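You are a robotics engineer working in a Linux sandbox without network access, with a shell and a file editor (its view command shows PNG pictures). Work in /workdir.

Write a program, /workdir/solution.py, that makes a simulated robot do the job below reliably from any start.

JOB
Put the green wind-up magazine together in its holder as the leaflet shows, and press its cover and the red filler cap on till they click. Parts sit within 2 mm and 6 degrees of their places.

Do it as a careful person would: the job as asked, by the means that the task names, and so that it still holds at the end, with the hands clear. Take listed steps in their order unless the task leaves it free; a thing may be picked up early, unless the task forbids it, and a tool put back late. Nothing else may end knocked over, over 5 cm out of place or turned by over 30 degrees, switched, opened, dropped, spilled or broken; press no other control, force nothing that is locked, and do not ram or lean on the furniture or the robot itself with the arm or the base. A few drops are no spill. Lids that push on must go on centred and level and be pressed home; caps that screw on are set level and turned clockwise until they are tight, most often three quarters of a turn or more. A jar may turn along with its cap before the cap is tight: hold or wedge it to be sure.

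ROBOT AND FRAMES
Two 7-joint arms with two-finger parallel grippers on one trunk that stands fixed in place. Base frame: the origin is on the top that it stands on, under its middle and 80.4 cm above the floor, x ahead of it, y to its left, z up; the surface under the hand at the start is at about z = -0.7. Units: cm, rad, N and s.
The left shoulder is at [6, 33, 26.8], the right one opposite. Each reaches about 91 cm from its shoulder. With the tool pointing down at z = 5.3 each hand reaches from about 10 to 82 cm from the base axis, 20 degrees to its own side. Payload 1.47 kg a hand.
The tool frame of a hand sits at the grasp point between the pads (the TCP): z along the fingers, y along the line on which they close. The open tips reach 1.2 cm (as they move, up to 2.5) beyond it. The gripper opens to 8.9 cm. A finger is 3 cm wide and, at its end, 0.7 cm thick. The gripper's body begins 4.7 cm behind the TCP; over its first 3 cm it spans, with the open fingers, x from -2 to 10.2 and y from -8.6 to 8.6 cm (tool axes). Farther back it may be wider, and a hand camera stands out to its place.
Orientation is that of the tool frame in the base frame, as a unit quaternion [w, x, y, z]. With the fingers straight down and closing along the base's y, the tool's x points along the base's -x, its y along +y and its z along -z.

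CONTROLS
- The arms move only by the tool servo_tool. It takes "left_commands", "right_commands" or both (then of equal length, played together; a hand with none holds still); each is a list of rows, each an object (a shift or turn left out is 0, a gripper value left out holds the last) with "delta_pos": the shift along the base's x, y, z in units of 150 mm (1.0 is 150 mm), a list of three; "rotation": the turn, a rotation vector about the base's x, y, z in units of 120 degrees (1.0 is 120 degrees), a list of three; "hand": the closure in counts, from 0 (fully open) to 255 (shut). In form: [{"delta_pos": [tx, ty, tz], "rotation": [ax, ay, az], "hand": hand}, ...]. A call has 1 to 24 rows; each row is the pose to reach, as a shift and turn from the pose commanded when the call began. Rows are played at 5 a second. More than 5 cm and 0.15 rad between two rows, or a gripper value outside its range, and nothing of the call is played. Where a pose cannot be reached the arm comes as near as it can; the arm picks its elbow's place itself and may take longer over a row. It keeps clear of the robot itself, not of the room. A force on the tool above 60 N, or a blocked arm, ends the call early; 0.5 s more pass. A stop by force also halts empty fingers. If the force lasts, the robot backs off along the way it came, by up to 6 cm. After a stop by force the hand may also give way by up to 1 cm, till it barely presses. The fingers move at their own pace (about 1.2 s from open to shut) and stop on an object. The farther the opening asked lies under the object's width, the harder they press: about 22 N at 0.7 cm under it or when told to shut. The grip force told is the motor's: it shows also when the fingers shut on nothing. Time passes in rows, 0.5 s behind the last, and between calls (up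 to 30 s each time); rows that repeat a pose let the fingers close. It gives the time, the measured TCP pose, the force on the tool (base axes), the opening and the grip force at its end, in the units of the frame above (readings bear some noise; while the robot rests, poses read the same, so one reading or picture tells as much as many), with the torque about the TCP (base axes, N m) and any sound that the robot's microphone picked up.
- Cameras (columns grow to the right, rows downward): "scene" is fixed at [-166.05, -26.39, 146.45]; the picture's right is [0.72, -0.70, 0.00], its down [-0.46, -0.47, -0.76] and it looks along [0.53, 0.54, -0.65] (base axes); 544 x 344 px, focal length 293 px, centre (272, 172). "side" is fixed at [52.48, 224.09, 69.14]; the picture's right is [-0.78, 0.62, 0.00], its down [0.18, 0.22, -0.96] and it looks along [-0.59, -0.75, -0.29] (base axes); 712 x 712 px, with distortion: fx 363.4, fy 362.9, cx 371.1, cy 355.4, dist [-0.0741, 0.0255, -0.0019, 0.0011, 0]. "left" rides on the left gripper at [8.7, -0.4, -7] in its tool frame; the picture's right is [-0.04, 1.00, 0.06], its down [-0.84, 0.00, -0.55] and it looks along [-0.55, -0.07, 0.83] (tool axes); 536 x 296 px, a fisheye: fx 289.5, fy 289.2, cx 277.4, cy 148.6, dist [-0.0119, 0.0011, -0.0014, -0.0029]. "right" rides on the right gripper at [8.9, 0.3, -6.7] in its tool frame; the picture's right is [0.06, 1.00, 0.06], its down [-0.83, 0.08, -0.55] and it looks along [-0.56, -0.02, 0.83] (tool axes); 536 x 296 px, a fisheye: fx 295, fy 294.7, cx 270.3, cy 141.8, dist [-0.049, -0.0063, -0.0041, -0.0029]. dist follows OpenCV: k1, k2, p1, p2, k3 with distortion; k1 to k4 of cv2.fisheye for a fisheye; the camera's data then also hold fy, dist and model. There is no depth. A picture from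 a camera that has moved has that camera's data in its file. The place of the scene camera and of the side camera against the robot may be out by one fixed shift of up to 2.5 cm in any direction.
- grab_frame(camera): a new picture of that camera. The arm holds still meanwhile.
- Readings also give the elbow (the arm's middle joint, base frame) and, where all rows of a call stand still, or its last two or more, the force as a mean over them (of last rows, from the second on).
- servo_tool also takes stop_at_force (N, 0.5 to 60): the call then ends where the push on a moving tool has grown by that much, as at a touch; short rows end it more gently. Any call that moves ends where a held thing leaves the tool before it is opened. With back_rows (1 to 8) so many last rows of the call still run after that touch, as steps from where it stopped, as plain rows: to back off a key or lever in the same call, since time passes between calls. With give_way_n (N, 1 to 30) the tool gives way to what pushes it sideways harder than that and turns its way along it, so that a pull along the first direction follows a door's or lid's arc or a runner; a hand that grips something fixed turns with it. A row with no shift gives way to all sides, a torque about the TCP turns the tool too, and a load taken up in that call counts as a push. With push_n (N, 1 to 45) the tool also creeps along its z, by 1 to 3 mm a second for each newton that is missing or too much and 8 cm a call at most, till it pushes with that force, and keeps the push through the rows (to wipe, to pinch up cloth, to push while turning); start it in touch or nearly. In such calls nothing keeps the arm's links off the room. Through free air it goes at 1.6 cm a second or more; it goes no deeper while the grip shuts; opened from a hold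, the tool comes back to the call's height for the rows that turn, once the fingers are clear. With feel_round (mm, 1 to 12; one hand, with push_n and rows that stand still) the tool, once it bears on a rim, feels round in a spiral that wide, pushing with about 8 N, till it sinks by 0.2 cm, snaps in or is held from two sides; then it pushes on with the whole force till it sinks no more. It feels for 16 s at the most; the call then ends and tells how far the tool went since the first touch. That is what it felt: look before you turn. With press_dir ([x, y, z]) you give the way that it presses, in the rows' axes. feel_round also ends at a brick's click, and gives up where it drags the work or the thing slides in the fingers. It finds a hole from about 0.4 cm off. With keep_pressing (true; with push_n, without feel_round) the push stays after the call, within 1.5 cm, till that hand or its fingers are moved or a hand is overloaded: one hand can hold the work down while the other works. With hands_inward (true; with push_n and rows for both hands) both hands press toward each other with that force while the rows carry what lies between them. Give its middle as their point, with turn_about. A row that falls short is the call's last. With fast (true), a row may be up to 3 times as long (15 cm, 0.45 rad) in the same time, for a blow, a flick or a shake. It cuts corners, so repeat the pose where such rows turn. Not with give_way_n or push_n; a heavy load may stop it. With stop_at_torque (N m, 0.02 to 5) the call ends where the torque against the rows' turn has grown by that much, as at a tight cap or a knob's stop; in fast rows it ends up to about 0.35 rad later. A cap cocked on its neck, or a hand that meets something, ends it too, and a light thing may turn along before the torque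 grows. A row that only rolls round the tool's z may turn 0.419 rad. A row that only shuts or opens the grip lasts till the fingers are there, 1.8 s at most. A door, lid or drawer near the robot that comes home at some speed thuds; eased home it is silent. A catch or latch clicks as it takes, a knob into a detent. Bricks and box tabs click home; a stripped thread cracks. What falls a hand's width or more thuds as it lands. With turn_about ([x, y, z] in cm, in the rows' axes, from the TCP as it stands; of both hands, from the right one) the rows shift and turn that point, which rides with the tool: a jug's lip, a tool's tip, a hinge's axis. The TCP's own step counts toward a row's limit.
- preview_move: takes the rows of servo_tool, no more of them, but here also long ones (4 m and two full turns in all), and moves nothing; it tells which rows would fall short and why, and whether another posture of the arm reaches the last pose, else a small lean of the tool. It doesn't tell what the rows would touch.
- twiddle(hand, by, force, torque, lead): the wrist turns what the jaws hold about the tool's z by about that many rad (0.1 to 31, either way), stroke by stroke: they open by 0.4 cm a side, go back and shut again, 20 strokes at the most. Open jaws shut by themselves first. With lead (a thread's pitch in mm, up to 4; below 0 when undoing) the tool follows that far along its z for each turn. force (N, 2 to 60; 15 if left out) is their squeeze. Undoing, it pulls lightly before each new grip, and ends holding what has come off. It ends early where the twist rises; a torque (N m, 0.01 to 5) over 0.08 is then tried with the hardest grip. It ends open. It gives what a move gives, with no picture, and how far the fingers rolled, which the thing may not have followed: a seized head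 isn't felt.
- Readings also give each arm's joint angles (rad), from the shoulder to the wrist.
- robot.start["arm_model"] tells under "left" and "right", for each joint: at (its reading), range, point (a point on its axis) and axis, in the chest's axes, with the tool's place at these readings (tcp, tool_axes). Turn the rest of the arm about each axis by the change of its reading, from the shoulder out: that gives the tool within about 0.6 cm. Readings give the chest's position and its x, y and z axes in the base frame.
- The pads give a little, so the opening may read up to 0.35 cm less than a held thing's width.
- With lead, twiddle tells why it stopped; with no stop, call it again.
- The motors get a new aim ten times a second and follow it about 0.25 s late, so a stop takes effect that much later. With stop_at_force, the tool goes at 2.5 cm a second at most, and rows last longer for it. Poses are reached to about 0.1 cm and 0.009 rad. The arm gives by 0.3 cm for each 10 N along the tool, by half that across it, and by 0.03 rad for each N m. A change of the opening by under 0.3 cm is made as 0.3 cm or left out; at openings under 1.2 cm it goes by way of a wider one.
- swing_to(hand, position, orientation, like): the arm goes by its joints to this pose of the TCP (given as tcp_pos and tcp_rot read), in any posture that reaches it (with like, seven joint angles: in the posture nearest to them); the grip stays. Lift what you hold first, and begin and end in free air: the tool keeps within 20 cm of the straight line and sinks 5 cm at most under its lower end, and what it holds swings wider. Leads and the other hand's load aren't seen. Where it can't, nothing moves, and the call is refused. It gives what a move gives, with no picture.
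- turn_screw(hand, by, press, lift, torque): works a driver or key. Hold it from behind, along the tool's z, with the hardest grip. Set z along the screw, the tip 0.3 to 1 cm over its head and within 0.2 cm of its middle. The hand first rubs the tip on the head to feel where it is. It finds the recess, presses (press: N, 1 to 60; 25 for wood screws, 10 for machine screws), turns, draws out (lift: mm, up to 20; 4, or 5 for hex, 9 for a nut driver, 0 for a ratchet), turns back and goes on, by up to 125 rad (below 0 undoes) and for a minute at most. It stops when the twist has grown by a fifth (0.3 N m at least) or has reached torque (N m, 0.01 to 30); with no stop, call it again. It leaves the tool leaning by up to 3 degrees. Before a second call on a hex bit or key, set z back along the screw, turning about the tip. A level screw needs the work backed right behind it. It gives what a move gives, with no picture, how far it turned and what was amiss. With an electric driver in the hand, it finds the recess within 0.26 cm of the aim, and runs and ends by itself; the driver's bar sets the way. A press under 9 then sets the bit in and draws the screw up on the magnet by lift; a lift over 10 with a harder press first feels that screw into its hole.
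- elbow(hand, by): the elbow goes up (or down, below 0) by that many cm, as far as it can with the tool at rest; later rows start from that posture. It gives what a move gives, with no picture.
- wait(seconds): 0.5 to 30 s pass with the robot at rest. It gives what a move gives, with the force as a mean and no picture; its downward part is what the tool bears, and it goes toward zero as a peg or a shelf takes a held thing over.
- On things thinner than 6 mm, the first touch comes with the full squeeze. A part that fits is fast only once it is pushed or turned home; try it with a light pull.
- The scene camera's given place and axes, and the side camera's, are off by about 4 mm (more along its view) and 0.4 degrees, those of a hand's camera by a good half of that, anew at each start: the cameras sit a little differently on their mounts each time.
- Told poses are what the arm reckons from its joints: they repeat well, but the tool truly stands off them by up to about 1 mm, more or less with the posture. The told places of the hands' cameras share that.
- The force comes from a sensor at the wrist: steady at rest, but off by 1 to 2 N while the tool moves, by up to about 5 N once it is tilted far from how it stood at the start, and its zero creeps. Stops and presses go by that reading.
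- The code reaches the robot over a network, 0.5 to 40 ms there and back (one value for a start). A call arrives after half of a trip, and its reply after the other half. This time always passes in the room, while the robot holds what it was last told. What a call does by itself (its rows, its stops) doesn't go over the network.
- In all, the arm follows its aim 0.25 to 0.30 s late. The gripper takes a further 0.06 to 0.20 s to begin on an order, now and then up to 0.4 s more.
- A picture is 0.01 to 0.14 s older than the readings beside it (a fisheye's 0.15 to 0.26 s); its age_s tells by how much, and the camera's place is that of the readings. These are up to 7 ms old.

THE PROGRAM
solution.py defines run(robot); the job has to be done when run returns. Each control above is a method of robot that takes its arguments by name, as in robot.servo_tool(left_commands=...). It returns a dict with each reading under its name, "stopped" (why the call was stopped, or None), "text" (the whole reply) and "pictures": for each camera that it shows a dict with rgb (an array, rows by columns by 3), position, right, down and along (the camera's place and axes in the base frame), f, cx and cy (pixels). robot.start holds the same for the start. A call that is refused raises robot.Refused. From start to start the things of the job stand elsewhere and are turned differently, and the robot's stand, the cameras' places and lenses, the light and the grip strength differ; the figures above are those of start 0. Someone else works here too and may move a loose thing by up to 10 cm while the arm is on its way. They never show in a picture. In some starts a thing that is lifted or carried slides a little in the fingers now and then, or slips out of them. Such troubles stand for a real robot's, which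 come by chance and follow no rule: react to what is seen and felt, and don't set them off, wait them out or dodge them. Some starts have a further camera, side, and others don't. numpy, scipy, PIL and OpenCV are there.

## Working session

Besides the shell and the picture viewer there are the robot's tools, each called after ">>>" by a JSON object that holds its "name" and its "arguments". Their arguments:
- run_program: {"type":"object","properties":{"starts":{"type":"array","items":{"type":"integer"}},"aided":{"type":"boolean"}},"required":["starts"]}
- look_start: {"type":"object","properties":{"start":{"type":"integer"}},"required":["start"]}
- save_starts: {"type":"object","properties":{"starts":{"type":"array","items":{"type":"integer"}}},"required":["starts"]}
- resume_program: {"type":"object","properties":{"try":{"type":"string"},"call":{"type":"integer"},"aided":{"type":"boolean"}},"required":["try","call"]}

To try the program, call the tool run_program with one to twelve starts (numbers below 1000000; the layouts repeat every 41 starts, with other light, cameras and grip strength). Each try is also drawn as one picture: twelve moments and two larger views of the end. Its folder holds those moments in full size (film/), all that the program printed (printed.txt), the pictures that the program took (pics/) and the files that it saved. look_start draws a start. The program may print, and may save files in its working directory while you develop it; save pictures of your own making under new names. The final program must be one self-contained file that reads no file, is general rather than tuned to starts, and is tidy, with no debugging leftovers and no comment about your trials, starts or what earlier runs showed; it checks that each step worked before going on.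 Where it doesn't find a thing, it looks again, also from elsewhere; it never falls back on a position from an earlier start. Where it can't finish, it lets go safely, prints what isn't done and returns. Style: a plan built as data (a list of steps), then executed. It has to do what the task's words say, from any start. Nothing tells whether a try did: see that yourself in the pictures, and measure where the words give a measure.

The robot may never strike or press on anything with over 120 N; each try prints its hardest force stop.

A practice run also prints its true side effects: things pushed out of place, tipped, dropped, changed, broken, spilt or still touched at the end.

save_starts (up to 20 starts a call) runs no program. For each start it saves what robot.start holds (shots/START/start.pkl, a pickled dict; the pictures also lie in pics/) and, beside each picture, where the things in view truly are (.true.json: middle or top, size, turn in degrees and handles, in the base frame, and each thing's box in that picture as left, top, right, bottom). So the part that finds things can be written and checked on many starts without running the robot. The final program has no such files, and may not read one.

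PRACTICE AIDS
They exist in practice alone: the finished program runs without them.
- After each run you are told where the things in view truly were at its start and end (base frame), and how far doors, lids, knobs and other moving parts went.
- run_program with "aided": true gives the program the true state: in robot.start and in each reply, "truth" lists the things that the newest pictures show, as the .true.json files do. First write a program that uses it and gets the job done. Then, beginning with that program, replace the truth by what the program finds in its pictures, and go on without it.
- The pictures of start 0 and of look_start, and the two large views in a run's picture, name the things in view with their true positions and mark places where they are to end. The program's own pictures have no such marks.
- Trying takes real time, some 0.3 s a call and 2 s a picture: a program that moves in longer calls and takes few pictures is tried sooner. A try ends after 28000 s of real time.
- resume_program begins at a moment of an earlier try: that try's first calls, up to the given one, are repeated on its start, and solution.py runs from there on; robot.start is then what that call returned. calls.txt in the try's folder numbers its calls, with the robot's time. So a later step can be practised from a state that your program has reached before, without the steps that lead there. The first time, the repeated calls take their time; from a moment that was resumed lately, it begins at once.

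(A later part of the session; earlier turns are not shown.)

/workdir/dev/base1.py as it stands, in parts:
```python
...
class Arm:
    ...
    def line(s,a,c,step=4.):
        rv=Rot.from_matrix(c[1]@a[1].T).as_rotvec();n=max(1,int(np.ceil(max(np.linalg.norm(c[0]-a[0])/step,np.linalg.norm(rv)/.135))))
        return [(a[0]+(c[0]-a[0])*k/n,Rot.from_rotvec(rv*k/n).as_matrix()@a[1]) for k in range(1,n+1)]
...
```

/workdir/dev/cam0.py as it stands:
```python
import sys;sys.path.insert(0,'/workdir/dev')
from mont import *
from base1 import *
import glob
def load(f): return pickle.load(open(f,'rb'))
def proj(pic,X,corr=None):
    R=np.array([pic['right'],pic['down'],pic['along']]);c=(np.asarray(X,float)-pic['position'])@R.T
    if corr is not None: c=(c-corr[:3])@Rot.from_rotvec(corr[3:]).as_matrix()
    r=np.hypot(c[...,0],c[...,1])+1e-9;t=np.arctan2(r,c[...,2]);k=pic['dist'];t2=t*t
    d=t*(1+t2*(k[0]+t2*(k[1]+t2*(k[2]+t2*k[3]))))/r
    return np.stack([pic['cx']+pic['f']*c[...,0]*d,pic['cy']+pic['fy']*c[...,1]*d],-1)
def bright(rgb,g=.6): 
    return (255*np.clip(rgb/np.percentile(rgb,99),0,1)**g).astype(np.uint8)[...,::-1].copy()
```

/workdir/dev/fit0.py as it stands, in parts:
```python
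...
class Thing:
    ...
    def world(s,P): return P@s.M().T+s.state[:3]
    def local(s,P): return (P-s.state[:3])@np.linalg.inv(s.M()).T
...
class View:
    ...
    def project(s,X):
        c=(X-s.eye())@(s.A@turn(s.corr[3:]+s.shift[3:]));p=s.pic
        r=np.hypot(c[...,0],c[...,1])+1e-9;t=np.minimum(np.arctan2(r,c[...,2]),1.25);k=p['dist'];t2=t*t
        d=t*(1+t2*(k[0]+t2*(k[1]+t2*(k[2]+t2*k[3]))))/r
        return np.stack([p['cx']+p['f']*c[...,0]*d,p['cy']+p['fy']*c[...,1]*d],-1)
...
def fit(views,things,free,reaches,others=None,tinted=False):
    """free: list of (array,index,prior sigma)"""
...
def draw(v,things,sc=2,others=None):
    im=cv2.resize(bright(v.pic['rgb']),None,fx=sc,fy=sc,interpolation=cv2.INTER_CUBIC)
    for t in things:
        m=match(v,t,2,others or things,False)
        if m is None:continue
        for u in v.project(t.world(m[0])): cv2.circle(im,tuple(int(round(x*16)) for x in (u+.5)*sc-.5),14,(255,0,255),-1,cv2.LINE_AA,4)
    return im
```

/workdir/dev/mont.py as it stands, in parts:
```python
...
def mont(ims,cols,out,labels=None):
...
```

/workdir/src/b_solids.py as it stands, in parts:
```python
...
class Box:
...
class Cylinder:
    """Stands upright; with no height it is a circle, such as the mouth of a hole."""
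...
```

```bash
cd /workdir && cat src/e_arm.py && cat dev/fit0.py
```

```text
# ---------------------------------------------------------------- arms

WRIST_LENGTH = 24.7


@dataclass
class Pose:
    position: np.ndarray
    axes: np.ndarray

    def shifted(self, shift):
        return Pose(self.position + shift, self.axes)

    def at_height(self, z):
        return Pose(np.r_[self.position[:2], z], self.axes)

    def world(self, points):
        return points @ self.axes.T + self.position

    def local(self, points):
        return (points - self.position) @ self.axes


def beads(start, end, radius, count):
    """Spheres (x, y, z, radius) in a row."""
    return np.c_[np.linspace(start, end, count), np.full(count, radius)]


def gap_between(first, second):
    apart = np.linalg.norm(first[:, None, :3] - second[None, :, :3], axis=2)
    return (apart - first[:, None, 3] - second[None, :, 3]).min()


MAST = np.vstack([beads([0, 0, 1], [0, 0, 6], 4.8, 3), beads([-8, 0, 10], [4.5, 0, 10], 3.0, 6),
                  beads([-2, 0, 12], [-15, 0, 68], 2.4, 20), beads([-12, -4, 76], [-12, 4, 76], 6.0, 3)])


def hand_spheres(pose, opening):
    """The gripper above its finger tips, with its camera and the box opposite."""
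    rows = [beads([8.9, 0, -7.6], [9.6, 0, -8.6], 2.3, 2), beads([8, 0, -10], [4, 0, -13], 1.6, 3)]
    for side in (-1, 1):
        finger, end = side * opening / 2, tip_reach(opening)
        rows += [beads([0, side * 1.8, -8.5], [0, side * 1.0, -14], 3.8, 3),
                 beads([-4.6, side, -9.5], [-4.6, side, -13], 2.2, 2),
                 beads([0, finger + side * 0.4, end - 4], [0, finger + side * 2.6, end - 7.5], 1.8, 3)]
    spheres = np.vstack(rows)
    spheres[:, :3] = pose.world(spheres[:, :3])
    return spheres


class Arm:
    """One arm: its kinematics and its plain moves. `readings` is shared with the other arm."""

    def __init__(self, robot, side, readings):
        self.robot, self.side, self.readings = robot, side, readings
        self.model = {key: np.array(value, float) for key, value in robot.start["arm_model"][side].items()}
        self.chest = np.array(readings["chest position"], float)
        self.shoulder = self.model["point"][0] + self.chest
        self.aim = self.pose
        picture = robot.start["pictures"][side]
        self.lens = self.pose.local(np.array(picture["position"]))
        self.sight = np.array(picture["along"]) @ self.pose.axes
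        self.mount_error = np.zeros(6)
        self.calibrated = False
        self.clicks = 0

    @property
    def pose(self):
        axes = Rotation.from_quat(np.roll(self.readings[self.side + "_tcp_rot"], -1)).as_matrix()
        return Pose(np.array(self.readings[self.side + "_tcp_pos"], float), axes)

    @property
    def joints(self):
        return np.array(self.readings[self.side + "_joint angles"], float)

    @property
    def opening(self):
        return self.readings[self.side + "_opening"]

    def chain(self, joints):
        """The joints' points and axes, and the tool's pose."""
        spin, shift, points, axes = np.eye(3), self.chest, [], []
        for point, axis, angle in zip(self.model["point"], self.model["axis"], joints - self.model["at"]):
            points.append(spin @ point + shift)
            axes.append(spin @ axis)
            spin = spin @ turn(axis * angle)
            shift = points[-1] - spin @ point
        tool = Pose(spin @ self.model["tcp"] + shift, spin @ self.model["tool_axes"].T)
        return np.array(points), np.array(axes), tool

    def polar(self, pose):
        """The wrist's radius and bearing about the shoulder; the tool's height, twist and pitch."""
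        wrist = pose.world(-WRIST_LENGTH * UP) - self.shoulder
        bearing = np.arctan2(wrist[1], wrist[0])
        heading = np.arctan2(pose.axes[0, 1], -pose.axes[1, 1])
        return np.array([np.hypot(*wrist[:2]), bearing, pose.position[2], wrap(heading - bearing),
                         np.arctan2(pose.axes[2, 0], -pose.axes[2, 2])])

    def from_polar(self, radius, bearing, height, twist, pitch):
        axes = tool_axes(bearing + twist, pitch)
        wrist = self.shoulder + radius * np.array([np.cos(bearing), np.sin(bearing), 0])
        return Pose(wrist + WRIST_LENGTH * axes[:, 2], axes).at_height(height)

    def posture(self, pose):
        """The joint angles that reach the pose with the elbow up, or None."""
        if not 19 < np.linalg.norm(pose.world(-WRIST_LENGTH * UP) - self.shoulder) < 71.5:
            return None
        _, bearing, _, twist, _ = self.polar(pose)
        first, last = np.sign(self.model["axis"][[0, 6], 2])
        joints = np.array([first * bearing, -0.1, 0, 2.1, 0, 1.14, last * twist])
        ease = np.array([1, 1, 0.1, 1, 1, 1, 1])
        for _ in range(30):
            points, axes, tool = self.chain(joints)
            miss = np.r_[(pose.position - tool.position) / 30, turn_between(tool.axes, pose.axes)]
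            if np.abs(miss).max() < 2e-3:
                low, high = self.model["range"].T
                return joints if np.all((joints > low + 0.06) & (joints < high - 0.06)) else None
            slope = np.c_[np.cross(axes, tool.position - points) / 30, axes].T
            step = ease * (slope.T @ np.linalg.solve(slope * ease @ slope.T + 1e-3 * np.eye(6), miss))
            joints = joints + step / max(1, np.abs(step).max() / 0.4)
        return None

    def pedestal(self):
        foot = np.r_[self.shoulder[:2], 0]
        return np.vstack([beads(foot - UP, foot, 6.3, 1), beads(foot + 3 * UP, foot + 15 * UP, 5.0, 5),
                          beads(foot + 19 * UP, foot, 6.0, 1), beads(self.shoulder, foot, 10.0, 1)])

    def links(self, joints):
        """Spheres round the upper arm, and round the forearm and wrist."""
        points, axes, tool = self.chain(joints)
        bend = points[4] + axes[4] * ((points[3] - points[4]) @ axes[4])
        upper = np.vstack([beads(points[1], points[2], 7.0, 6)[1:], beads(points[3], bend, 7.5, 2)])
        lower = np.vstack([beads(bend, points[4], 5.5, 7), beads(points[4] - 3 * axes[5], points[4] + 3 * axes[5], 5.5, 2),
                           beads(tool.world(-WRIST_LENGTH * UP), tool.world(-17 * UP), 4.6, 3)])
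        return upper, lower

    def body(self):
        return np.vstack([self.pedestal(), *self.links(self.joints), hand_spheres(self.pose, self.opening)])

    def looking_at(self, target, distance, heading, pitch):
        axes = tool_axes(heading, pitch)
        return Pose(target - axes @ (self.lens + distance * self.sight), axes)

    def _note(self, reply, aim):
        """Takes in a reply; True if the move went all the way."""
        self.readings.update(reply)
        self.clicks += "click" in reply["text"]
        whole = not reply["stopped"] and "out of reach" not in reply["text"]
        self.aim = aim if whole and aim is not None else self.pose
        return whole

    def _rows(self, pose, stride, rests, opening=None):
        shift, spin = pose.position - self.aim.position, turn_between(self.aim.axes, pose.axes)
        count = int(max(np.linalg.norm(shift) / stride, np.linalg.norm(spin) / 0.13)) + 1
        count = min(count, 24 - rests)
        grip = {} if opening is None else {"hand": float(np.clip(255 * (1 - opening / FULL_OPENING), 0, 255))}
        shares = [step / count for step in range(1, count + 1)] + [1.0] * rests
        return {self.side + "_commands": [{"delta_pos": (shift * share / 15).tolist(),
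                                           "rotation": (spin * share / np.radians(120)).tolist(), **grip}
                                          for share in shares]}

    def can_slide(self, pose):
        return "fall short" not in self.robot.preview_move(**self._rows(pose, 4.0, 0))["text"]

    def slide(self, pose, stride=3.0, rests=1, opening=None, **options):
        """Moves in a straight line."""
        reply = self.robot.servo_tool(**self._rows(pose, stride, rests, opening), **options)
        return self._note(reply, None if "push_n" in options else pose)

    def set_opening(self, opening):
        self.slide(self.aim, opening=opening, rests=2)

    def swing(self, pose, joints):
        """Moves by the joints."""
        orientation = np.roll(Rotation.from_matrix(pose.axes).as_quat(), 1)
        reply = self.robot.swing_to(hand=self.side, position=pose.position.tolist(),
                                    orientation=orientation.tolist(), like=joints.tolist())
        return self._note(reply, pose)
import sys;sys.path.insert(0,'/workdir/dev')
from cam0 import load,bright,mont,glob,q2R,pickle,time
exec(open('/workdir/src/a_head.py').read());exec(open('/workdir/src/b_solids.py').read())
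class Thing:
    def __init__(s,solids,state,tint=None,spacing=.3): s.solids=solids;s.state=np.array(list(state)+[1.]*(7-len(state)),float);s.tint=tint;s.spacing=spacing
    def M(s): return turn([0,0,s.state[3]])*[s.state[4],s.state[4]*s.state[6],s.state[5]]
    def world(s,P): return P@s.M().T+s.state[:3]
    def local(s,P): return (P-s.state[:3])@np.linalg.inv(s.M()).T
GAMMA=1.
class View:
    def __init__(s,d,corr):
        s.d=d;p=s.pic=d['pic'];s.corr=corr;s.A=np.array([p['right'],p['down'],p['along']]).T;s.p=np.array(p['position'],float)
        s.rgb=p['rgb'].astype(np.float32);s.shift=np.zeros(6)
        s.img=cv2.GaussianBlur((s.rgb/s.rgb.mean())**GAMMA,(0,0),.6)
        h=d['hand'];s.tp=np.array(d['read'][h+'_tcp_pos']);s.tR=q2R(d['read'][h+'_tcp_rot']);s.w=d['read'][h+'_opening']
    def eye(s): return s.p+s.A@s.corr[:3]+s.shift[:3]
    def project(s,X):
        c=(X-s.eye())@(s.A@turn(s.corr[3:]+s.shift[3:]));p=s.pic
        r=np.hypot(c[...,0],c[...,1])+1e-9;t=np.minimum(np.arctan2(r,c[...,2]),1.25);k=p['dist'];t2=t*t
        d=t*(1+t2*(k[0]+t2*(k[1]+t2*(k[2]+t2*k[3]))))/r
        return np.stack([p['cx']+p['f']*c[...,0]*d,p['cy']+p['fy']*c[...,1]*d],-1)
    def sees(s,X):
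        uv=s.project(X);ok=(uv[:,0]>4)&(uv[:,1]>4)&(uv[:,0]<531)&(uv[:,1]<291)&(unit(X-s.eye())@s.A[:,2]>.55)
        L=(X-s.tp)@s.tR;e=(s.eye()-s.tp)@s.tR;t=tip_reach(s.w)
        for g in(-1,1):
            for b in(Box((-1.5,1.5),(g*s.w/2,g*(s.w/2+1.1)),(t-5,t)),Box((-1.5,1.5),(0,g*9),(-15,t-4.5))): ok&=~b.hides(L,e,.25)
        return ok
def samp(img,uv):
    sh=uv.shape[:-1];u=uv.reshape(len(uv),-1,2).astype(np.float32)
    return cv2.remap(img,u,None,cv2.INTER_CUBIC,borderMode=cv2.BORDER_REPLICATE).reshape(sh+img.shape[2:])
def match(v,t,reach,others,tinted):
    e=v.eye();E=np.concatenate([b.edges(t.local(e),t.spacing) for b in t.solids])
    if tinted: E=E[E[:,2].any(1)]
    X=t.world(E[:,0]);ok=v.sees(X)
    for o in others:
        for b in o.solids: ok&=~b.hides(o.local(X),o.local(e))
    E=E[ok]
    if not len(E):return None
    uv=v.project(t.world(E[:,0]));T=unit(v.project(t.world(E[:,0]+.01*E[:,1]))-uv);N=T[:,::-1]*[1,-1]
    N*=np.where(((v.project(t.world(E[:,0]+.01*E[:,2]))-uv)*N).sum(1)<0,-1,1)[:,None]
    st=np.arange(-reach-1.5,reach+1.6,.5)
    P=samp(v.img,uv[:,None,None]+st[None,:,None,None]*N[:,None,None]+np.array([-1.2,0,1.2])[None,None,:,None]*T[:,None,None]).mean(2)
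    if tinted:
        c=ndimage.gaussian_filter1d(np.log(np.maximum(P,0)+.03)@t.tint,1.5,axis=1);G=(c[:,:-2]-c[:,2:]).clip(0)
    else: G=np.linalg.norm(P[:,2:]-P[:,:-2],axis=2)/(np.linalg.norm(P.mean(1),axis=1)[:,None]+.1)/GAMMA
    st=st[2:-2];a,b,c=G[:,:-2],G[:,1:-1],G[:,2:]
    sc=b*(b>=a)*(b>c)*np.exp(-(st/reach)**2);k=sc.argmax(1);i=np.arange(len(k));a,b,c=a[i,k],b[i,k],c[i,k]
    off=st[k]+.25*(c-a)/(2*b-a-c+1e-9);w=(sc[i,k]>0)*b**2/(b**2+.05**2)
    return E[:,0],uv+off.clip(-reach,reach)[:,None]*N,N,w
def fit(views,things,free,reaches,others=None,tinted=False):
    """free: list of (array,index,prior sigma)"""
    others=things if others is None else others
    x0=np.array([a[i] for a,i,s in free]);sg=np.array([s for a,i,s in free])
    for reach in reaches:
        M=[(v,t,m) for v in views for t in things if (m:=match(v,t,reach,others,tinted)) is not None]
        res=lambda:np.concatenate([((v.project(t.world(m[0]))-m[1])*m[2]).sum(1) for v,t,m in M])
        w0=np.concatenate([m[3] for v,t,m in M]);r=res();J=[]
        for a,i,s in free: a[i]+=1e-5;J.append((res()-r)/1e-5);a[i]-=1e-5
        J=np.array(J).T;x=np.array([a[i] for a,i,s in free]);d=x*0
        for it in range(8):
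            w=w0/(1+((r+J@d)/(.25*reach))**2)**2
            d=-np.linalg.solve(J.T@(J*w[:,None])+np.diag(1/sg**2),J.T@(w*r)+(x-x0)/sg**2)
        for (a,i,s),dd in zip(free,d):a[i]+=dd
    r=r+J@d;fit.M=M
    return np.median(np.abs(r[w0>.3])) if (w0>.3).any() else 9,(w0*(np.abs(r)<.7)).mean()
def draw(v,things,sc=2,others=None):
    im=cv2.resize(bright(v.pic['rgb']),None,fx=sc,fy=sc,interpolation=cv2.INTER_CUBIC)
    for t in things:
        m=match(v,t,2,others or things,False)
        if m is None:continue
        for u in v.project(t.world(m[0])): cv2.circle(im,tuple(int(round(x*16)) for x in (u+.5)*sc-.5),14,(255,0,255),-1,cv2.LINE_AA,4)
    return im
```

```bash
cd /workdir && cat dev/base1.py dev/cam0.py dev/mont.py dev/layouts.py; cat solution.py | tail -80
```

```text
import numpy as np, cv2, pickle, time
from scipy.spatial.transform import Rotation as Rot
np.set_printoptions(precision=3,suppress=True,linewidth=200)
def q2R(q): return Rot.from_quat([q[1],q[2],q[3],q[0]]).as_matrix()
def R2q(R):
    q=Rot.from_matrix(R).as_quat(); return [float(q[3]),float(q[0]),float(q[1]),float(q[2])]
def Rz(a): return Rot.from_rotvec([0,0,a]).as_matrix()
def Ry(a): return Rot.from_rotvec([0,a,0]).as_matrix()
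def tool(heading,pitch=0): return Rz(heading)@Ry(-pitch)@np.diag([1.,-1,-1])
def wrap(a): return (a+np.pi)%(2*np.pi)-np.pi
def tip(w): return np.sqrt(5.5**2-(w/2-.89)**2)-3.0
def extra(o):
    return {k:v for k,v in o.items() if k not in('text','pictures','truth','t') and v is not None and not k.startswith(('left_','right_','chest','head','stopped in')) and 'joints allow' not in k}
class Arm:
    def __init__(s,b,h):
        s.b=b;s.h=h;st=b.r.start;s.m=st['arm_model'][h];s.S=np.array(s.m['point'][0])+st['chest position']
        p,R=s.pose();c=st['pictures'][h];s.cp=R.T@(c['position']-p);s.ca=R.T@c['along'];s.cmd=(p,R)
    def get(s,k): return s.b.last[s.h+'_'+k]
    def pose(s): return np.array(s.get('tcp_pos'),float),q2R(s.get('tcp_rot'))
    def az(s,p,R): d=p-24.7*R[:,2]-s.S; return np.arctan2(d[1],d[0])
    def polar(s,p,R):
        d=p-24.7*R[:,2]-s.S;az=np.arctan2(d[1],d[0]);hd=np.arctan2(R[0,1],-R[1,1])
        return np.array([np.hypot(*d[:2]),az,p[2],wrap(hd-az),np.arcsin(R[2,0])])
    def unpolar(s,v):
        R=tool(v[1]+v[3],v[4]);p=s.S+[v[0]*np.cos(v[1]),v[0]*np.sin(v[1]),0]+24.7*R[:,2];p[2]=v[2];return p,R
    def arc(s,a,c):
        a,c=s.polar(*a),s.polar(*c);n=1
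        while True:
            P=[s.unpolar(a+(c-a)*k/n) for k in range(n+1)]
            m=max(max(np.linalg.norm(P[k+1][0]-P[k][0])/4.5,Rot.from_matrix(P[k+1][1]@P[k][1].T).magnitude()/.135) for k in range(n))
            if m<=1:return P[1:]
            n=int(np.ceil(n*m))
    def line(s,a,c,step=4.):
        rv=Rot.from_matrix(c[1]@a[1].T).as_rotvec();n=max(1,int(np.ceil(max(np.linalg.norm(c[0]-a[0])/step,np.linalg.norm(rv)/.135))))
        return [(a[0]+(c[0]-a[0])*k/n,Rot.from_rotvec(rv*k/n).as_matrix()@a[1]) for k in range(1,n+1)]
    def rows(s,P,w=None):
        p0,R0=s.cmd
        return {s.h+'_commands':[dict(delta_pos=list((p-p0)/15),rotation=list(Rot.from_matrix(R@R0.T).as_rotvec()/np.radians(120)),**({} if w is None else {'hand':float(np.clip(255*(1-w/8.88),0,255))})) for p,R in P]}
    def ok(s,P):
        k=int(np.ceil(len(P)/24));o=s.b.r.preview_move(**s.rows(P[::-1][::k][::-1]));s.why=extra(o)
        return 'every row is in reach' in o
    def play(s,P,w=None,**kw):
        for i in range(0,len(P),24):
            o=s.b.r.servo_tool(**s.rows(P[i:i+24],w),**kw);s.b.note(o);s.cmd=P[i:i+24][-1]
            if o['stopped'] or 'out of reach' in o['text'] or 'push_n' in kw:
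                s.cmd=s.pose()
                if not kw: print('!!',extra(o))
                break
        return o
    def go(s,p,R,w=None,hold=2,z=None,check=False):
        p=np.array(p,float);a=s.cmd;P=[]
        if z is not None:
            u=(np.r_[a[0][:2],max(z,a[0][2])],a[1]);v=(np.r_[p[:2],max(z,p[2])],R)
            P=s.line(a,u)+s.arc(u,v)+s.line(v,(p,R))
        else: P=s.arc(a,(p,R))
        if check and not s.ok(P): return None
        return s.play(P+[(p,R)]*hold,w)
    def lin(s,p,R=None,w=None,hold=2,step=4.,**kw):
        c=(np.array(p,float),s.cmd[1] if R is None else R)
        return s.play(s.line(s.cmd,c,step)+[c]*hold,w,**kw)
    def swing(s,p,R):
        p=np.array(p,float);v=s.polar(p,R)
        like=[v[1]*s.m['axis'][0][2],-.3,0,2.,0,1.3,v[3]*np.sign(s.m['axis'][6][2])]
        o=s.b.r.swing_to(hand=s.h,position=list(p),orientation=R2q(R),like=[float(x) for x in like]);s.b.note(o);s.cmd=(p,R);return o
    def eye(s,tgt,d,R): return np.array(tgt)-R@s.ca*d-R@s.cp,R
    def park(s,**k):
        sg=np.sign(s.S[1]);return s.go(*s.unpolar([36,sg*2.0,40,0,0]),z=36,hold=0,**k)
    def unwind(s):
        s.lin(np.r_[s.cmd[0][:2],37],hold=0);v=s.polar(*s.cmd);sg=np.sign(s.S[1])
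        q7=s.get('joint angles')[6]*np.sign(s.m['axis'][6][2])
        print('unwind',s.h,v,q7)
        s.swing(*s.unpolar([34,sg*.6,42,0,0]));print(s.get('joint angles'),s.b.last['t'])
class Bot:
    def __init__(s,robot):
        s.r=robot; s.last=robot.start;s.T={}; s.note(robot.start);s.shots=[]
        s.L,s.R=Arm(s,'left'),Arm(s,'right')
    def note(s,o):
        if 'left_tcp_pos' in o: s.last=o
        for x in o.get('truth') or []: s.T[x['name']]=x
    def shot(s,h,name):
        o=s.r.grab_frame(camera=h); s.note(o)
        d=dict(name=name,pic=o['pictures'][h],read={k:v for k,v in s.last.items() if k not in('pictures','truth','text')},T=dict(s.T),hand=h)
        pickle.dump(d,open(f'{name}.pkl','wb'))
        return d
import sys;sys.path.insert(0,'/workdir/dev')
from mont import *
from base1 import *
import glob
def load(f): return pickle.load(open(f,'rb'))
def proj(pic,X,corr=None):
    R=np.array([pic['right'],pic['down'],pic['along']]);c=(np.asarray(X,float)-pic['position'])@R.T
    if corr is not None: c=(c-corr[:3])@Rot.from_rotvec(corr[3:]).as_matrix()
    r=np.hypot(c[...,0],c[...,1])+1e-9;t=np.arctan2(r,c[...,2]);k=pic['dist'];t2=t*t
    d=t*(1+t2*(k[0]+t2*(k[1]+t2*(k[2]+t2*k[3]))))/r
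    return np.stack([pic['cx']+pic['f']*c[...,0]*d,pic['cy']+pic['fy']*c[...,1]*d],-1)
def bright(rgb,g=.6): 
    return (255*np.clip(rgb/np.percentile(rgb,99),0,1)**g).astype(np.uint8)[...,::-1].copy()
import sys,cv2,numpy as np
def mont(ims,cols,out,labels=None):
    H=max(i.shape[0] for i in ims);W=max(i.shape[1] for i in ims)
    t=[]
    for k,i in enumerate(ims):
        if i.ndim==2: i=cv2.cvtColor(i,cv2.COLOR_GRAY2BGR)
        c=np.zeros((H,W,3),np.uint8);c[:i.shape[0],:i.shape[1]]=i
        if labels: cv2.putText(c,str(labels[k]),(3,14),0,.45,(0,255,255),1)
        t.append(c)
    while len(t)%cols:t.append(t[0]*0)
    cv2.imwrite(out,np.vstack([np.hstack(t[r:r+cols]) for r in range(0,len(t),cols)]))
if __name__=='__main__':
    out,cols,sc,rot=sys.argv[1],int(sys.argv[2]),float(sys.argv[3]),int(sys.argv[4])
    ims=[cv2.resize(cv2.imread(f),None,fx=sc,fy=sc,interpolation=cv2.INTER_CUBIC if sc>1 else cv2.INTER_AREA) for f in sys.argv[5:]]
    if rot: ims=[i[::-1,::-1] for i in ims]
    mont(ims,cols,out,['/'.join(f.split('/')[-2:])[:-4] for f in sys.argv[5:]])
import json,glob,pickle,numpy as np,cv2,os
def truth(s):
    T={}
    for f in glob.glob(f'/workdir/shots/{s}/pics/*.true.json'):
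        for t in json.load(open(f))['things']: T[t['name']]=t
    return T
if __name__=='__main__':
    S=sorted(int(x) for x in os.listdir('shots'))
    names=set()
    tiles=[]
    col={'green magazine shell':(0,160,0),'green magazine cover':(0,255,0),'red filler cap':(0,0,255),'orange feed tube':(0,128,255),'ballast weight':(60,60,60),'feed gear':(255,0,0),'idler gear':(255,128,0),'spring drum':(255,0,255),'winding wheel':(128,0,128)}
    for s in S:
        T=truth(s); names|=set(T)
        d=pickle.load(open(f'shots/{s}/start.pkl','rb'))
        sh=T.get('green magazine shell',{}); lf=T.get('magazine leaflet',{})
        print(s,sh.get('centre'),sh.get('size'),sh.get('yaw'),'|',lf.get('centre'),lf.get('yaw'),'|',np.round(d['left_tcp_pos']),np.round(d['right_tcp_pos']),[n.split()[-2] for n in col if n not in T],[n for n in col if n in T and T[n]['tilt']],d['pictures']['right']['rgb'].shape[:2],round(d['pictures']['right']['f']))
        im=np.full((330,480,3),255,np.uint8)
        P=lambda x,y:(int(240-(y-10)*3),int(290-x*3))
        for n,t in T.items():
            c=t.get('centre') or t.get('top'); a=np.radians(t['yaw']);R=np.array([[np.cos(a),-np.sin(a)],[np.sin(a),np.cos(a)]])
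            q=[P(*(np.array(c[:2])+R@(np.array(k)*t['size'][:2])/2)) for k in((1,1),(1,-1),(-1,-1),(-1,1))]
            if n in col: cv2.fillPoly(im,[np.array(q)],col[n])
            else:
                cv2.polylines(im,[np.array(q)],True,(0,0,0)); cv2.putText(im,n[:9],P(*c[:2]),0,.35,(0,0,0))
        for y in(33,-33): cv2.circle(im,P(6,y),19,(150,150,150),2)
        cv2.circle(im,P(0,0),9,(150,150,150),2)
        for h in('left','right'): cv2.drawMarker(im,P(*d[h+'_tcp_pos'][:2]),(0,0,200),0,8)
        cv2.putText(im,str(s),(5,20),0,.7,(0,0,0),2); cv2.rectangle(im,(0,0),(479,329),(0,0,0))
        tiles.append(im)
    print(names)
    while len(tiles)%16: tiles.append(tiles[0]*0)
    for k in range(len(tiles)//16):
        cv2.imwrite(f'dev/lay{k}.png',np.vstack([np.hstack(tiles[k*16+r*4:k*16+r*4+4]) for r in range(4)]))
        while True:
            P=[s.unpolar(a+(c-a)*k/n) for k in range(n+1)]
            m=max(max(np.linalg.norm(P[k+1][0]-P[k][0])/4.5,Rot.from_matrix(P[k+1][1]@P[k][1].T).magnitude()/.135) for k in range(n))
            if m<=1:return P[1:]
            n=int(np.ceil(n*m))
    def line(s,a,c,step=4.):
        rv=Rot.from_matrix(c[1]@a[1].T).as_rotvec();n=max(1,int(np.ceil(max(np.linalg.norm(c[0]-a[0])/step,np.linalg.norm(rv)/.135))))
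        return [(a[0]+(c[0]-a[0])*k/n,Rot.from_rotvec(rv*k/n).as_matrix()@a[1]) for k in range(1,n+1)]
    def rows(s,P,w=None):
        p0,R0=s.cmd
        return {s.h+'_commands':[dict(delta_pos=list((p-p0)/15),rotation=list(Rot.from_matrix(R@R0.T).as_rotvec()/np.radians(120)),**({} if w is None else {'hand':float(np.clip(255*(1-w/8.88),0,255))})) for p,R in P]}
    def ok(s,P):
        k=int(np.ceil(len(P)/24));o=s.b.r.preview_move(**s.rows(P[::-1][::k][::-1]));s.why=extra(o)
        return 'every row is in reach' in o
    def play(s,P,w=None,**kw):
        for i in range(0,len(P),24):
            o=s.b.r.servo_tool(**s.rows(P[i:i+24],w),**kw);s.b.note(o);s.cmd=P[i:i+24][-1]
            if o['stopped'] or 'out of reach' in o['text'] or 'push_n' in kw:
                s.cmd=s.pose()
                if not kw: print('!!',extra(o))
                break
        return o
    def go(s,p,R,w=None,hold=2,z=None,check=False):
        p=np.array(p,float);a=s.cmd;P=[]
        if z is not None:
            u=(np.r_[a[0][:2],max(z,a[0][2])],a[1]);v=(np.r_[p[:2],max(z,p[2])],R)
            P=s.line(a,u)+s.arc(u,v)+s.line(v,(p,R))
        else: P=s.arc(a,(p,R))
        if check and not s.ok(P): return None
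        return s.play(P+[(p,R)]*hold,w)
    def lin(s,p,R=None,w=None,hold=2,step=4.,**kw):
        c=(np.array(p,float),s.cmd[1] if R is None else R)
        return s.play(s.line(s.cmd,c,step)+[c]*hold,w,**kw)
    def swing(s,p,R):
        p=np.array(p,float);v=s.polar(p,R)
        like=[v[1]*s.m['axis'][0][2],-.3,0,2.,0,1.3,v[3]*np.sign(s.m['axis'][6][2])]
        o=s.b.r.swing_to(hand=s.h,position=list(p),orientation=R2q(R),like=[float(x) for x in like]);s.b.note(o);s.cmd=(p,R);return o
    def eye(s,tgt,d,R): return np.array(tgt)-R@s.ca*d-R@s.cp,R
    def park(s,**k):
        sg=np.sign(s.S[1]);return s.go(*s.unpolar([36,sg*2.0,40,0,0]),z=36,hold=0,**k)
    def unwind(s):
        s.lin(np.r_[s.cmd[0][:2],37],hold=0);v=s.polar(*s.cmd);sg=np.sign(s.S[1])
        q7=s.get('joint angles')[6]*np.sign(s.m['axis'][6][2])
        print('unwind',s.h,v,q7)
        s.swing(*s.unpolar([34,sg*.6,42,0,0]));print(s.get('joint angles'),s.b.last['t'])
class Bot:
    def __init__(s,robot):
        s.r=robot; s.last=robot.start;s.T={}; s.note(robot.start);s.shots=[]
        s.L,s.R=Arm(s,'left'),Arm(s,'right')
    def note(s,o):
        if 'left_tcp_pos' in o: s.last=o
        for x in o.get('truth') or []: s.T[x['name']]=x
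    def shot(s,h,name):
        o=s.r.grab_frame(camera=h); s.note(o)
        d=dict(name=name,pic=o['pictures'][h],read={k:v for k,v in s.last.items() if k not in('pictures','truth','text')},T=dict(s.T),hand=h)
        pickle.dump(d,open(f'{name}.pkl','wb'))
        return d
def run(robot):
    b=Bot(robot)
    for a in(b.L,b.R): a.unwind()
    b.L.park();a=b.R
    sh=np.array(b.T['green magazine shell']['centre']);k=0
    for hd in(-1.2,-.6,0,.8,1.57,2.4,3.14,3.6):
        z=14
        for dy,pit in((5,0),(5,.5),(0,.25),(-5,.5),(-5,0)):
            p,R=a.eye(sh+[0,dy,0],14.5 if dy else 19,tool(hd,pit));p[2]=max(p[2],5.5)
            o=a.go(p,R,z=z,check=True);z=None
            if o is None: print(k,a.why)
            else:
                q,Q=a.pose();print(k,q-p,Rot.from_matrix(Q@R.T).as_rotvec(),a.get('joint angles'),a.get('elbow')[2]);b.shot('right',f'sh{k:02d}')
            k+=1
    a.lin(a.cmd[0]+[0,0,10])
    for n in('green magazine cover','spring drum','red filler cap','orange feed tube','ballast weight','feed gear','idler gear','winding wheel'):
        c=np.array(b.T[n]['centre']);az=a.az(c,tool(0));z=19
        for j,(hd,pit) in enumerate(((-2.2,0),(-1.1,.4),(0,-.2),(1.1,.2),(2.2,0))):
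            p,R=a.eye(c,19 if 'cover' in n else 13.5,tool(az+hd,pit));p[2]=max(p[2],5.)
            o=a.go(p,R,z=z,check=True)
            if o is None: print(n,j,a.why)
            else: b.shot('right',n.split()[-2 if 'gear' in n else -1]+str(j));z=8
    print('.'*1800)
```

```bash
cd /workdir && python - <<'E'
import sys;sys.path.insert(0,'dev')
from cam0 import *
fs=['sh12','sh11','cover0','cover2','drum0','cap1','tube0','tube2','weight1','feed1','idler0','wheel1']
ims=[];L=[]
for f in fs:
    try: ims.append(bright(load(f'runs/007_start39/{f}.pkl')['pic']['rgb']));L.append(f)
    except Exception as e: print(f,e)
mont(ims,3,'dev/a.png',L)
E
ls runs/007_start39 | tr '\n' ' '
```

```text
cover0 [Errno 2] No such file or directory: 'runs/007_start39/cover0.pkl'
drum0 [Errno 2] No such file or directory: 'runs/007_start39/drum0.pkl'
cap1 [Errno 2] No such file or directory: 'runs/007_start39/cap1.pkl'
tube0 [Errno 2] No such file or directory: 'runs/007_start39/tube0.pkl'
idler0 [Errno 2] No such file or directory: 'runs/007_start39/idler0.pkl'
wheel1 [Errno 2] No such file or directory: 'runs/007_start39/wheel1.pkl'
calls.txt cap2.pkl cap3.pkl cap4.pkl cover2.pkl cover3.pkl cover4.pkl drum2.pkl drum3.pkl drum4.pkl feed1.pkl feed2.pkl feed3.pkl feed4.pkl film film.png idler3.pkl idler4.pkl pics printed.txt sh00.pkl sh02.pkl sh03.pkl sh04.pkl sh05.pkl sh07.pkl sh08.pkl sh09.pkl sh10.pkl sh11.pkl sh12.pkl sh13.pkl sh14.pkl sh15.pkl sh16.pkl sh17.pkl sh18.pkl sh19.pkl sh20.pkl sh21.pkl sh22.pkl sh23.pkl sh24.pkl sh25.pkl sh26.pkl sh27.pkl sh28.pkl sh29.pkl sh30.pkl sh31.pkl sh32.pkl sh33.pkl sh34.pkl sh35.pkl sh36.pkl sh37.pkl sh38.pkl sh39.pkl solution.py tube2.pkl tube3.pkl tube4.pkl weight1.pkl weight3.pkl wheel2.pkl wheel3.pkl wheel4.pkl 
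```

View /workdir/dev/a.png

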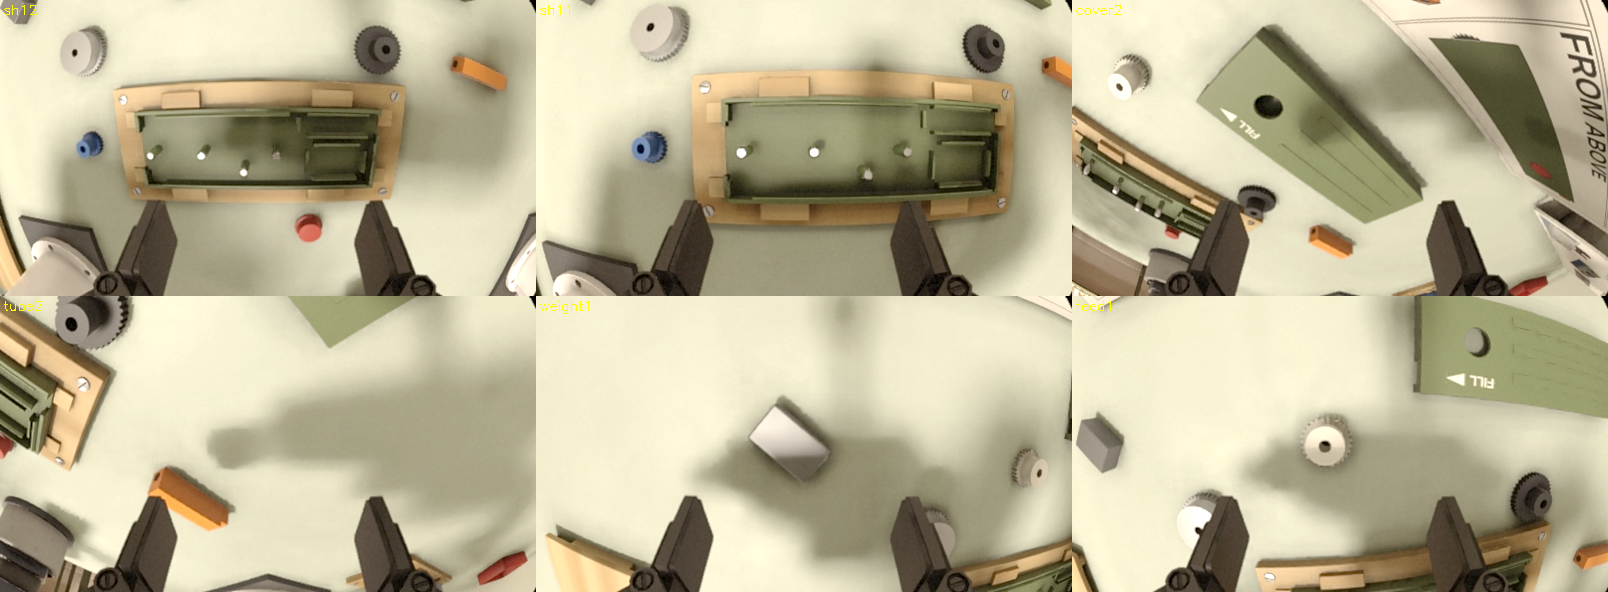

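```bash
cd /workdir && cat dev/t6.py | head -60; python - <<'E'
import sys;sys.path.insert(0,'dev')
from cam0 import *
print(load('dev/c39b.pkl'))
d=load('runs/007_start39/tube3.pkl')
for k,v in d['T'].items(): print(k,{a:b for a,b in v.items() if a not in('name',)})
ims=[];L=[]
for f in ['tube2','tube3','tube4','cover2','cover3','cover4']:
    ims.append(bright(load(f'runs/007_start39/{f}.pkl')['pic']['rgb']));L.append(f)
mont(ims,3,'dev/a.png',L)
E
```

```text
from fit0 import *
exec(open('/workdir/src/e_arm.py').read())
class Rb: pass
def projf(p,X):
    c=(X-p['position'])@np.array([p['right'],p['down'],p['along']]).T
    K=np.array([[p['f'],0,p['cx']],[0,p.get('fy',p['f']),p['cy']],[0,0,1]])
    return cv2.projectPoints(c,np.zeros(3),np.zeros(3),K,np.array(p.get('dist',np.zeros(5)),float))[0][:,0],p['f']/c[:,2]
ims=[]
for s,f,c in((30,'runs/006_start30/side1.pkl',0),(7,None,'side'),(3,None,'scene')):
    r=Rb();r.start=load(f'shots/{s}/start.pkl');rd=dict(r.start);A=[Arm(r,h,rd) for h in('left','right')]
    if f: d=load(f);rd.update(d['read']);p=d['pic']
    else: p=r.start['pictures'][c]
    for a in A:
        t=a.chain(a.joints)[2];t0=time.time();print(t.position-a.pose.position,turn_between(t.axes,a.pose.axes),a.posture(a.pose),time.time()-t0)
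    im=p['rgb'][...,::-1].copy();S=np.vstack([MAST]+[a.body() for a in A]);uv,k=projf(p,S[:,:3])
    for u,rr in zip(uv,k*S[:,3]):
        if rr>0 and abs(u).max()<3000: cv2.circle(im,tuple(u.astype(int)),int(rr),(0,255,0),1)
    ims.append(im[:,:640])
mont(ims,3,'dev/a.png')
(array([ 0.439,  0.001, -0.302, -0.005,  0.005, -0.003]), array([23.396,  8.614,  0.113, -1.567,  1.022,  0.829,  0.968]))
winding wheel {'centre': [30.8, -0.4, 0.2], 'size': [3.6, 3.6, 1.9], 'yaw': -142.0, 'tilt': 0, 'foot_top_z': [-0.8, 1.1]}
spring drum {'centre': [31.6, 22.8, 0.2], 'size': [4.0, 4.0, 1.9], 'yaw': 47.0, 'tilt': 0, 'foot_top_z': [-0.8, 1.1]}
idler gear {'centre': [23.6, 23.3, 0.2], 'size': [2.1, 2.1, 1.9], 'yaw': 15.0, 'tilt': 0, 'foot_top_z': [-0.8, 1.1]}
feed gear {'centre': [36.3, 14.0, 0.2], 'size': [2.8, 2.8, 1.9], 'yaw': -108.0, 'tilt': 0, 'foot_top_z': [-0.8, 1.1]}
orange feed tube {'centre': [22.5, -11.2, 0.2], 'size': [6.2, 1.3, 1.9], 'yaw': -101.0, 'tilt': 0, 'foot_top_z': [-0.8, 1.1]}
ballast weight {'centre': [38.1, 31.9, 0.2], 'size': [4.0, 2.3, 1.9], 'yaw': 50.0, 'tilt': 0, 'foot_top_z': [-0.8, 1.1]}
green magazine cover {'centre': [40.4, -0.6, 0.0], 'size': [17.9, 6.1, 1.6], 'yaw': 82.0, 'tilt': 0, 'foot_top_z': [-0.8, 0.8]}
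red filler cap {'centre': [16.0, 4.3, 0.0], 'size': [2.4, 2.4, 1.6], 'yaw': 96.0, 'tilt': 0, 'foot_top_z': [-0.8, 0.8]}
magazine leaflet {'centre': [59.8, 8.7, 13.8], 'size': [46.2, 21.2, 29.2], 'yaw': -90.0, 'tilt': 0, 'foot_top_z': [-0.8, 28.4]}
green magazine shell {'centre': [23.4, 8.6, 1.2], 'size': [17.9, 6.1, 2.0], 'yaw': -90.0, 'tilt': 0, 'foot_top_z': [0.2, 2.2]}
brass thumb nut {'centre': [23.1, -40.4, 4.6], 'size': [2.6, 2.6, 1.6], 'yaw': -90.0, 'tilt': 0, 'foot_top_z': [3.8, 5.4]}
black crank {'centre': [23.6, -48.5, 5.3], 'size': [4.8, 2.3, 2.5], 'yaw': -90.0, 'tilt': 0, 'foot_top_z': [4.0, 6.5]}
grey loader cover {'centre': [23.6, -47.3, 3.4], 'size': [17.9, 6.1, 0.9], 'yaw': -90.0, 'tilt': 0, 'foot_top_z': [2.9, 3.8]}
blue loader body {'centre': [23.6, -47.9, 2.9], 'size': [19.1, 6.1, 5.5], 'yaw': -90.0, 'tilt': 0, 'foot_top_z': [0.2, 5.6]}
loader leaflet {'centre': [60.0, -47.2, 13.8], 'size': [46.2, 21.2, 29.2], 'yaw': -90.0, 'tilt': 0, 'foot_top_z': [-0.8, 28.4]}
black clamp nut {'centre': [-8.1, 74.3, 0.4], 'size': [3.1, 3.1, 2.4], 'yaw': -55.0, 'tilt': 0, 'foot_top_z': [-0.8, 1.7]}
yellow target {'centre': [0.9, 82.8, 3.0], 'size': [3.4, 1.6, 4.7], 'yaw': -88.0, 'tilt': 0, 'foot_top_z': [0.7, 5.3]}
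wooden roof {'centre': [12.2, 51.0, 1.5], 'size': [33.0, 13.3, 4.6], 'yaw': -9.0, 'tilt': 0, 'foot_top_z': [-0.8, 3.8]}
red target {'centre': [-0.4, 87.1, 3.4], 'size': [4.2, 1.6, 5.5], 'yaw': -90.0, 'tilt': 0, 'foot_top_z': [0.7, 6.2]}
```

View /workdir/dev/a.png

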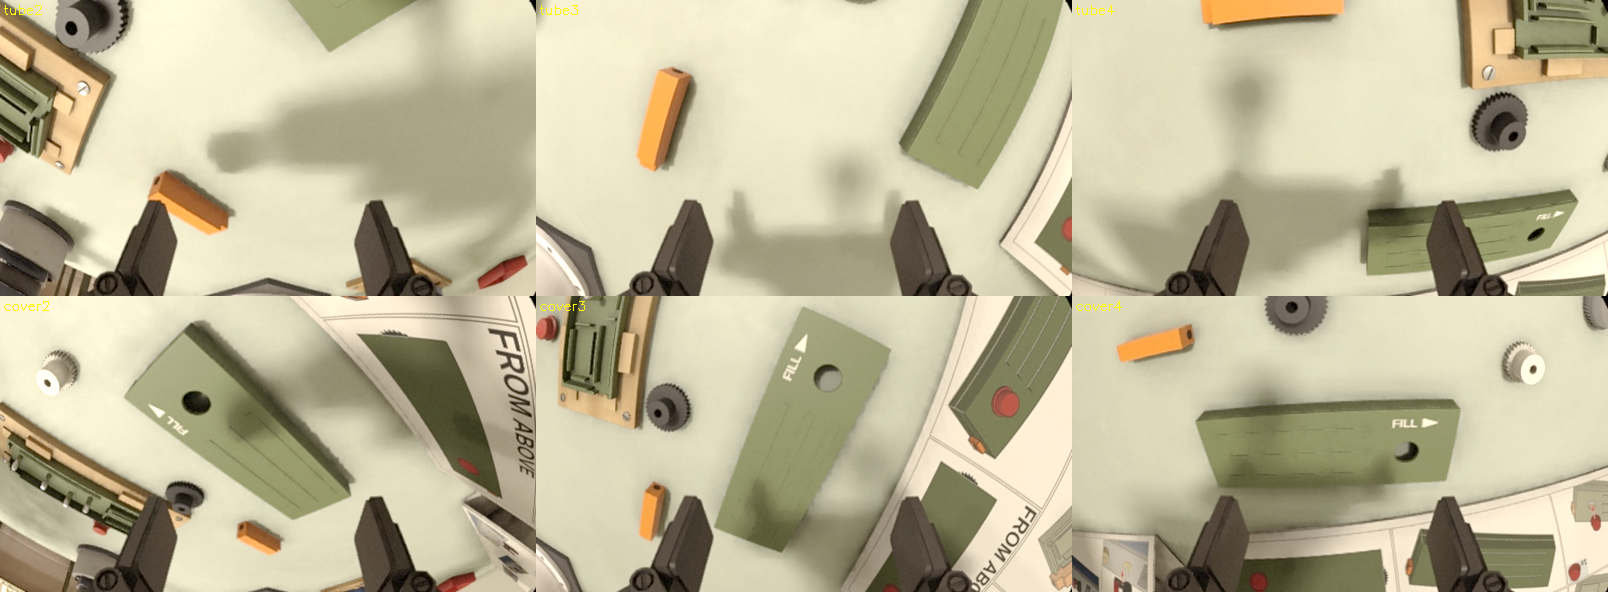

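```bash
cd /workdir && cat > dev/t7.py <<'E'
from fit0 import *
corr=load('dev/c39b.pkl')[0]
V=[View(load(f'runs/007_start39/cover{k}.pkl'),corr) for k in(2,3,4)]
cv=Thing([Box((-8.47,8.47),(-2.88,2.88),(0,1.585))],[40.4,-.6,-.77,np.radians(82),1.053,1],tint=np.array([-1,1,0.]))
fr=[(cv.state,0,1),(cv.state,1,1),(cv.state,2,.1),(cv.state,3,.1),(cv.state,4,.02),(cv.state,5,.1),(cv.state,6,.02)]
print(fit(V,[cv],fr,[8,5,3],tinted=True),fit(V,[cv],fr,[3,2,2]),cv.state)
ims=[]
g=np.stack(np.meshgrid(np.arange(-9.5,9.5,.02),np.arange(3.6,-3.6,-.02)),-1)
for v in V:
    X=cv.world(np.concatenate([g,np.full(g.shape[:2]+(1,),1.585)],-1))
    im=cv2.remap(bright(v.pic['rgb']),v.project(X).astype(np.float32),None,cv2.INTER_CUBIC)
    for x in range(-9,10): cv2.line(im,(int((x+9.5)*50),0),(int((x+9.5)*50),12),(0,0,255));cv2.putText(im,str(x),(int((x+9.5)*50),24),0,.4,(0,0,255))
    for y in range(-3,4): cv2.line(im,(930,int((3.6-y)*50)),(950,int((3.6-y)*50)),(0,0,255))
    ims.append(im)
h=Thing([Cylinder(.8,(0,0))],list(cv.world(np.array([5.0,-.5,1.585])))+[0,1.053,1],spacing=.15)
print(fit(V,[h],[(h.state,0,1),(h.state,1,1),(h.state,4,.2),(h.state,2,.02)],[10,6,3,2,2]),cv.local(h.state[:3]),h.state[4]/1.053*.8)
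V=[View(load(f'runs/007_start39/{k}.pkl'),corr) for k in('tube2','tube3','tube4','cover3','cover4','wheel2','wheel3','wheel4','cap2','cap3','cap4')]
tb=Thing([Box((-2.95,2.35),(-.6,.6),(0,1.875))],[22.5,-11.2,-.77,np.radians(-101),1.053,1],tint=np.array([1,0,-1.]),spacing=.15)
fr=[(tb.state,0,1),(tb.state,1,1),(tb.state,2,.1),(tb.state,3,.1),(tb.state,4,.1),(tb.state,5,.1),(tb.state,6,.1)]
print(fit(V,[tb],fr,[8,5,3],tinted=True),fit(V,[tb],fr,[3,2,2]),tb.state)
T=[]
for v in V:
    u=v.project(tb.world(np.array([0,0,1.])))
    if not(0<u[0]<536 and -20<u[1]<296):continue
    im=cv2.copyMakeBorder(draw(v,[tb],3),300,300,300,300,0);x,y=(u*3+300).astype(int);T.append(im[y-180:y+180,x-237:x+238])
while len(T)%2:T.append(T[0]*0)
ims+=[np.hstack(T[i:i+2]) for i in range(0,min(len(T),6),2)]
mont(ims,2,'dev/a.png')
E
python dev/t7.py
```

```text
(9, np.float64(0.08030730016712041)) (np.float64(0.17392380412112474), np.float32(0.7868898)) [40.367 -0.603 -0.789  1.431  1.049  1.016  1.   ]
(np.float64(0.22944348161933786), np.float32(0.8061547)) [ 5.194 -0.187  1.58 ] 0.824107415389518
(np.float64(0.3852205836771906), np.float64(0.4615403185724665)) (np.float64(0.19119748676407253), np.float32(0.49660248)) [ 22.497 -11.155  -0.619  -1.755   1.028   0.94    1.019]
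```

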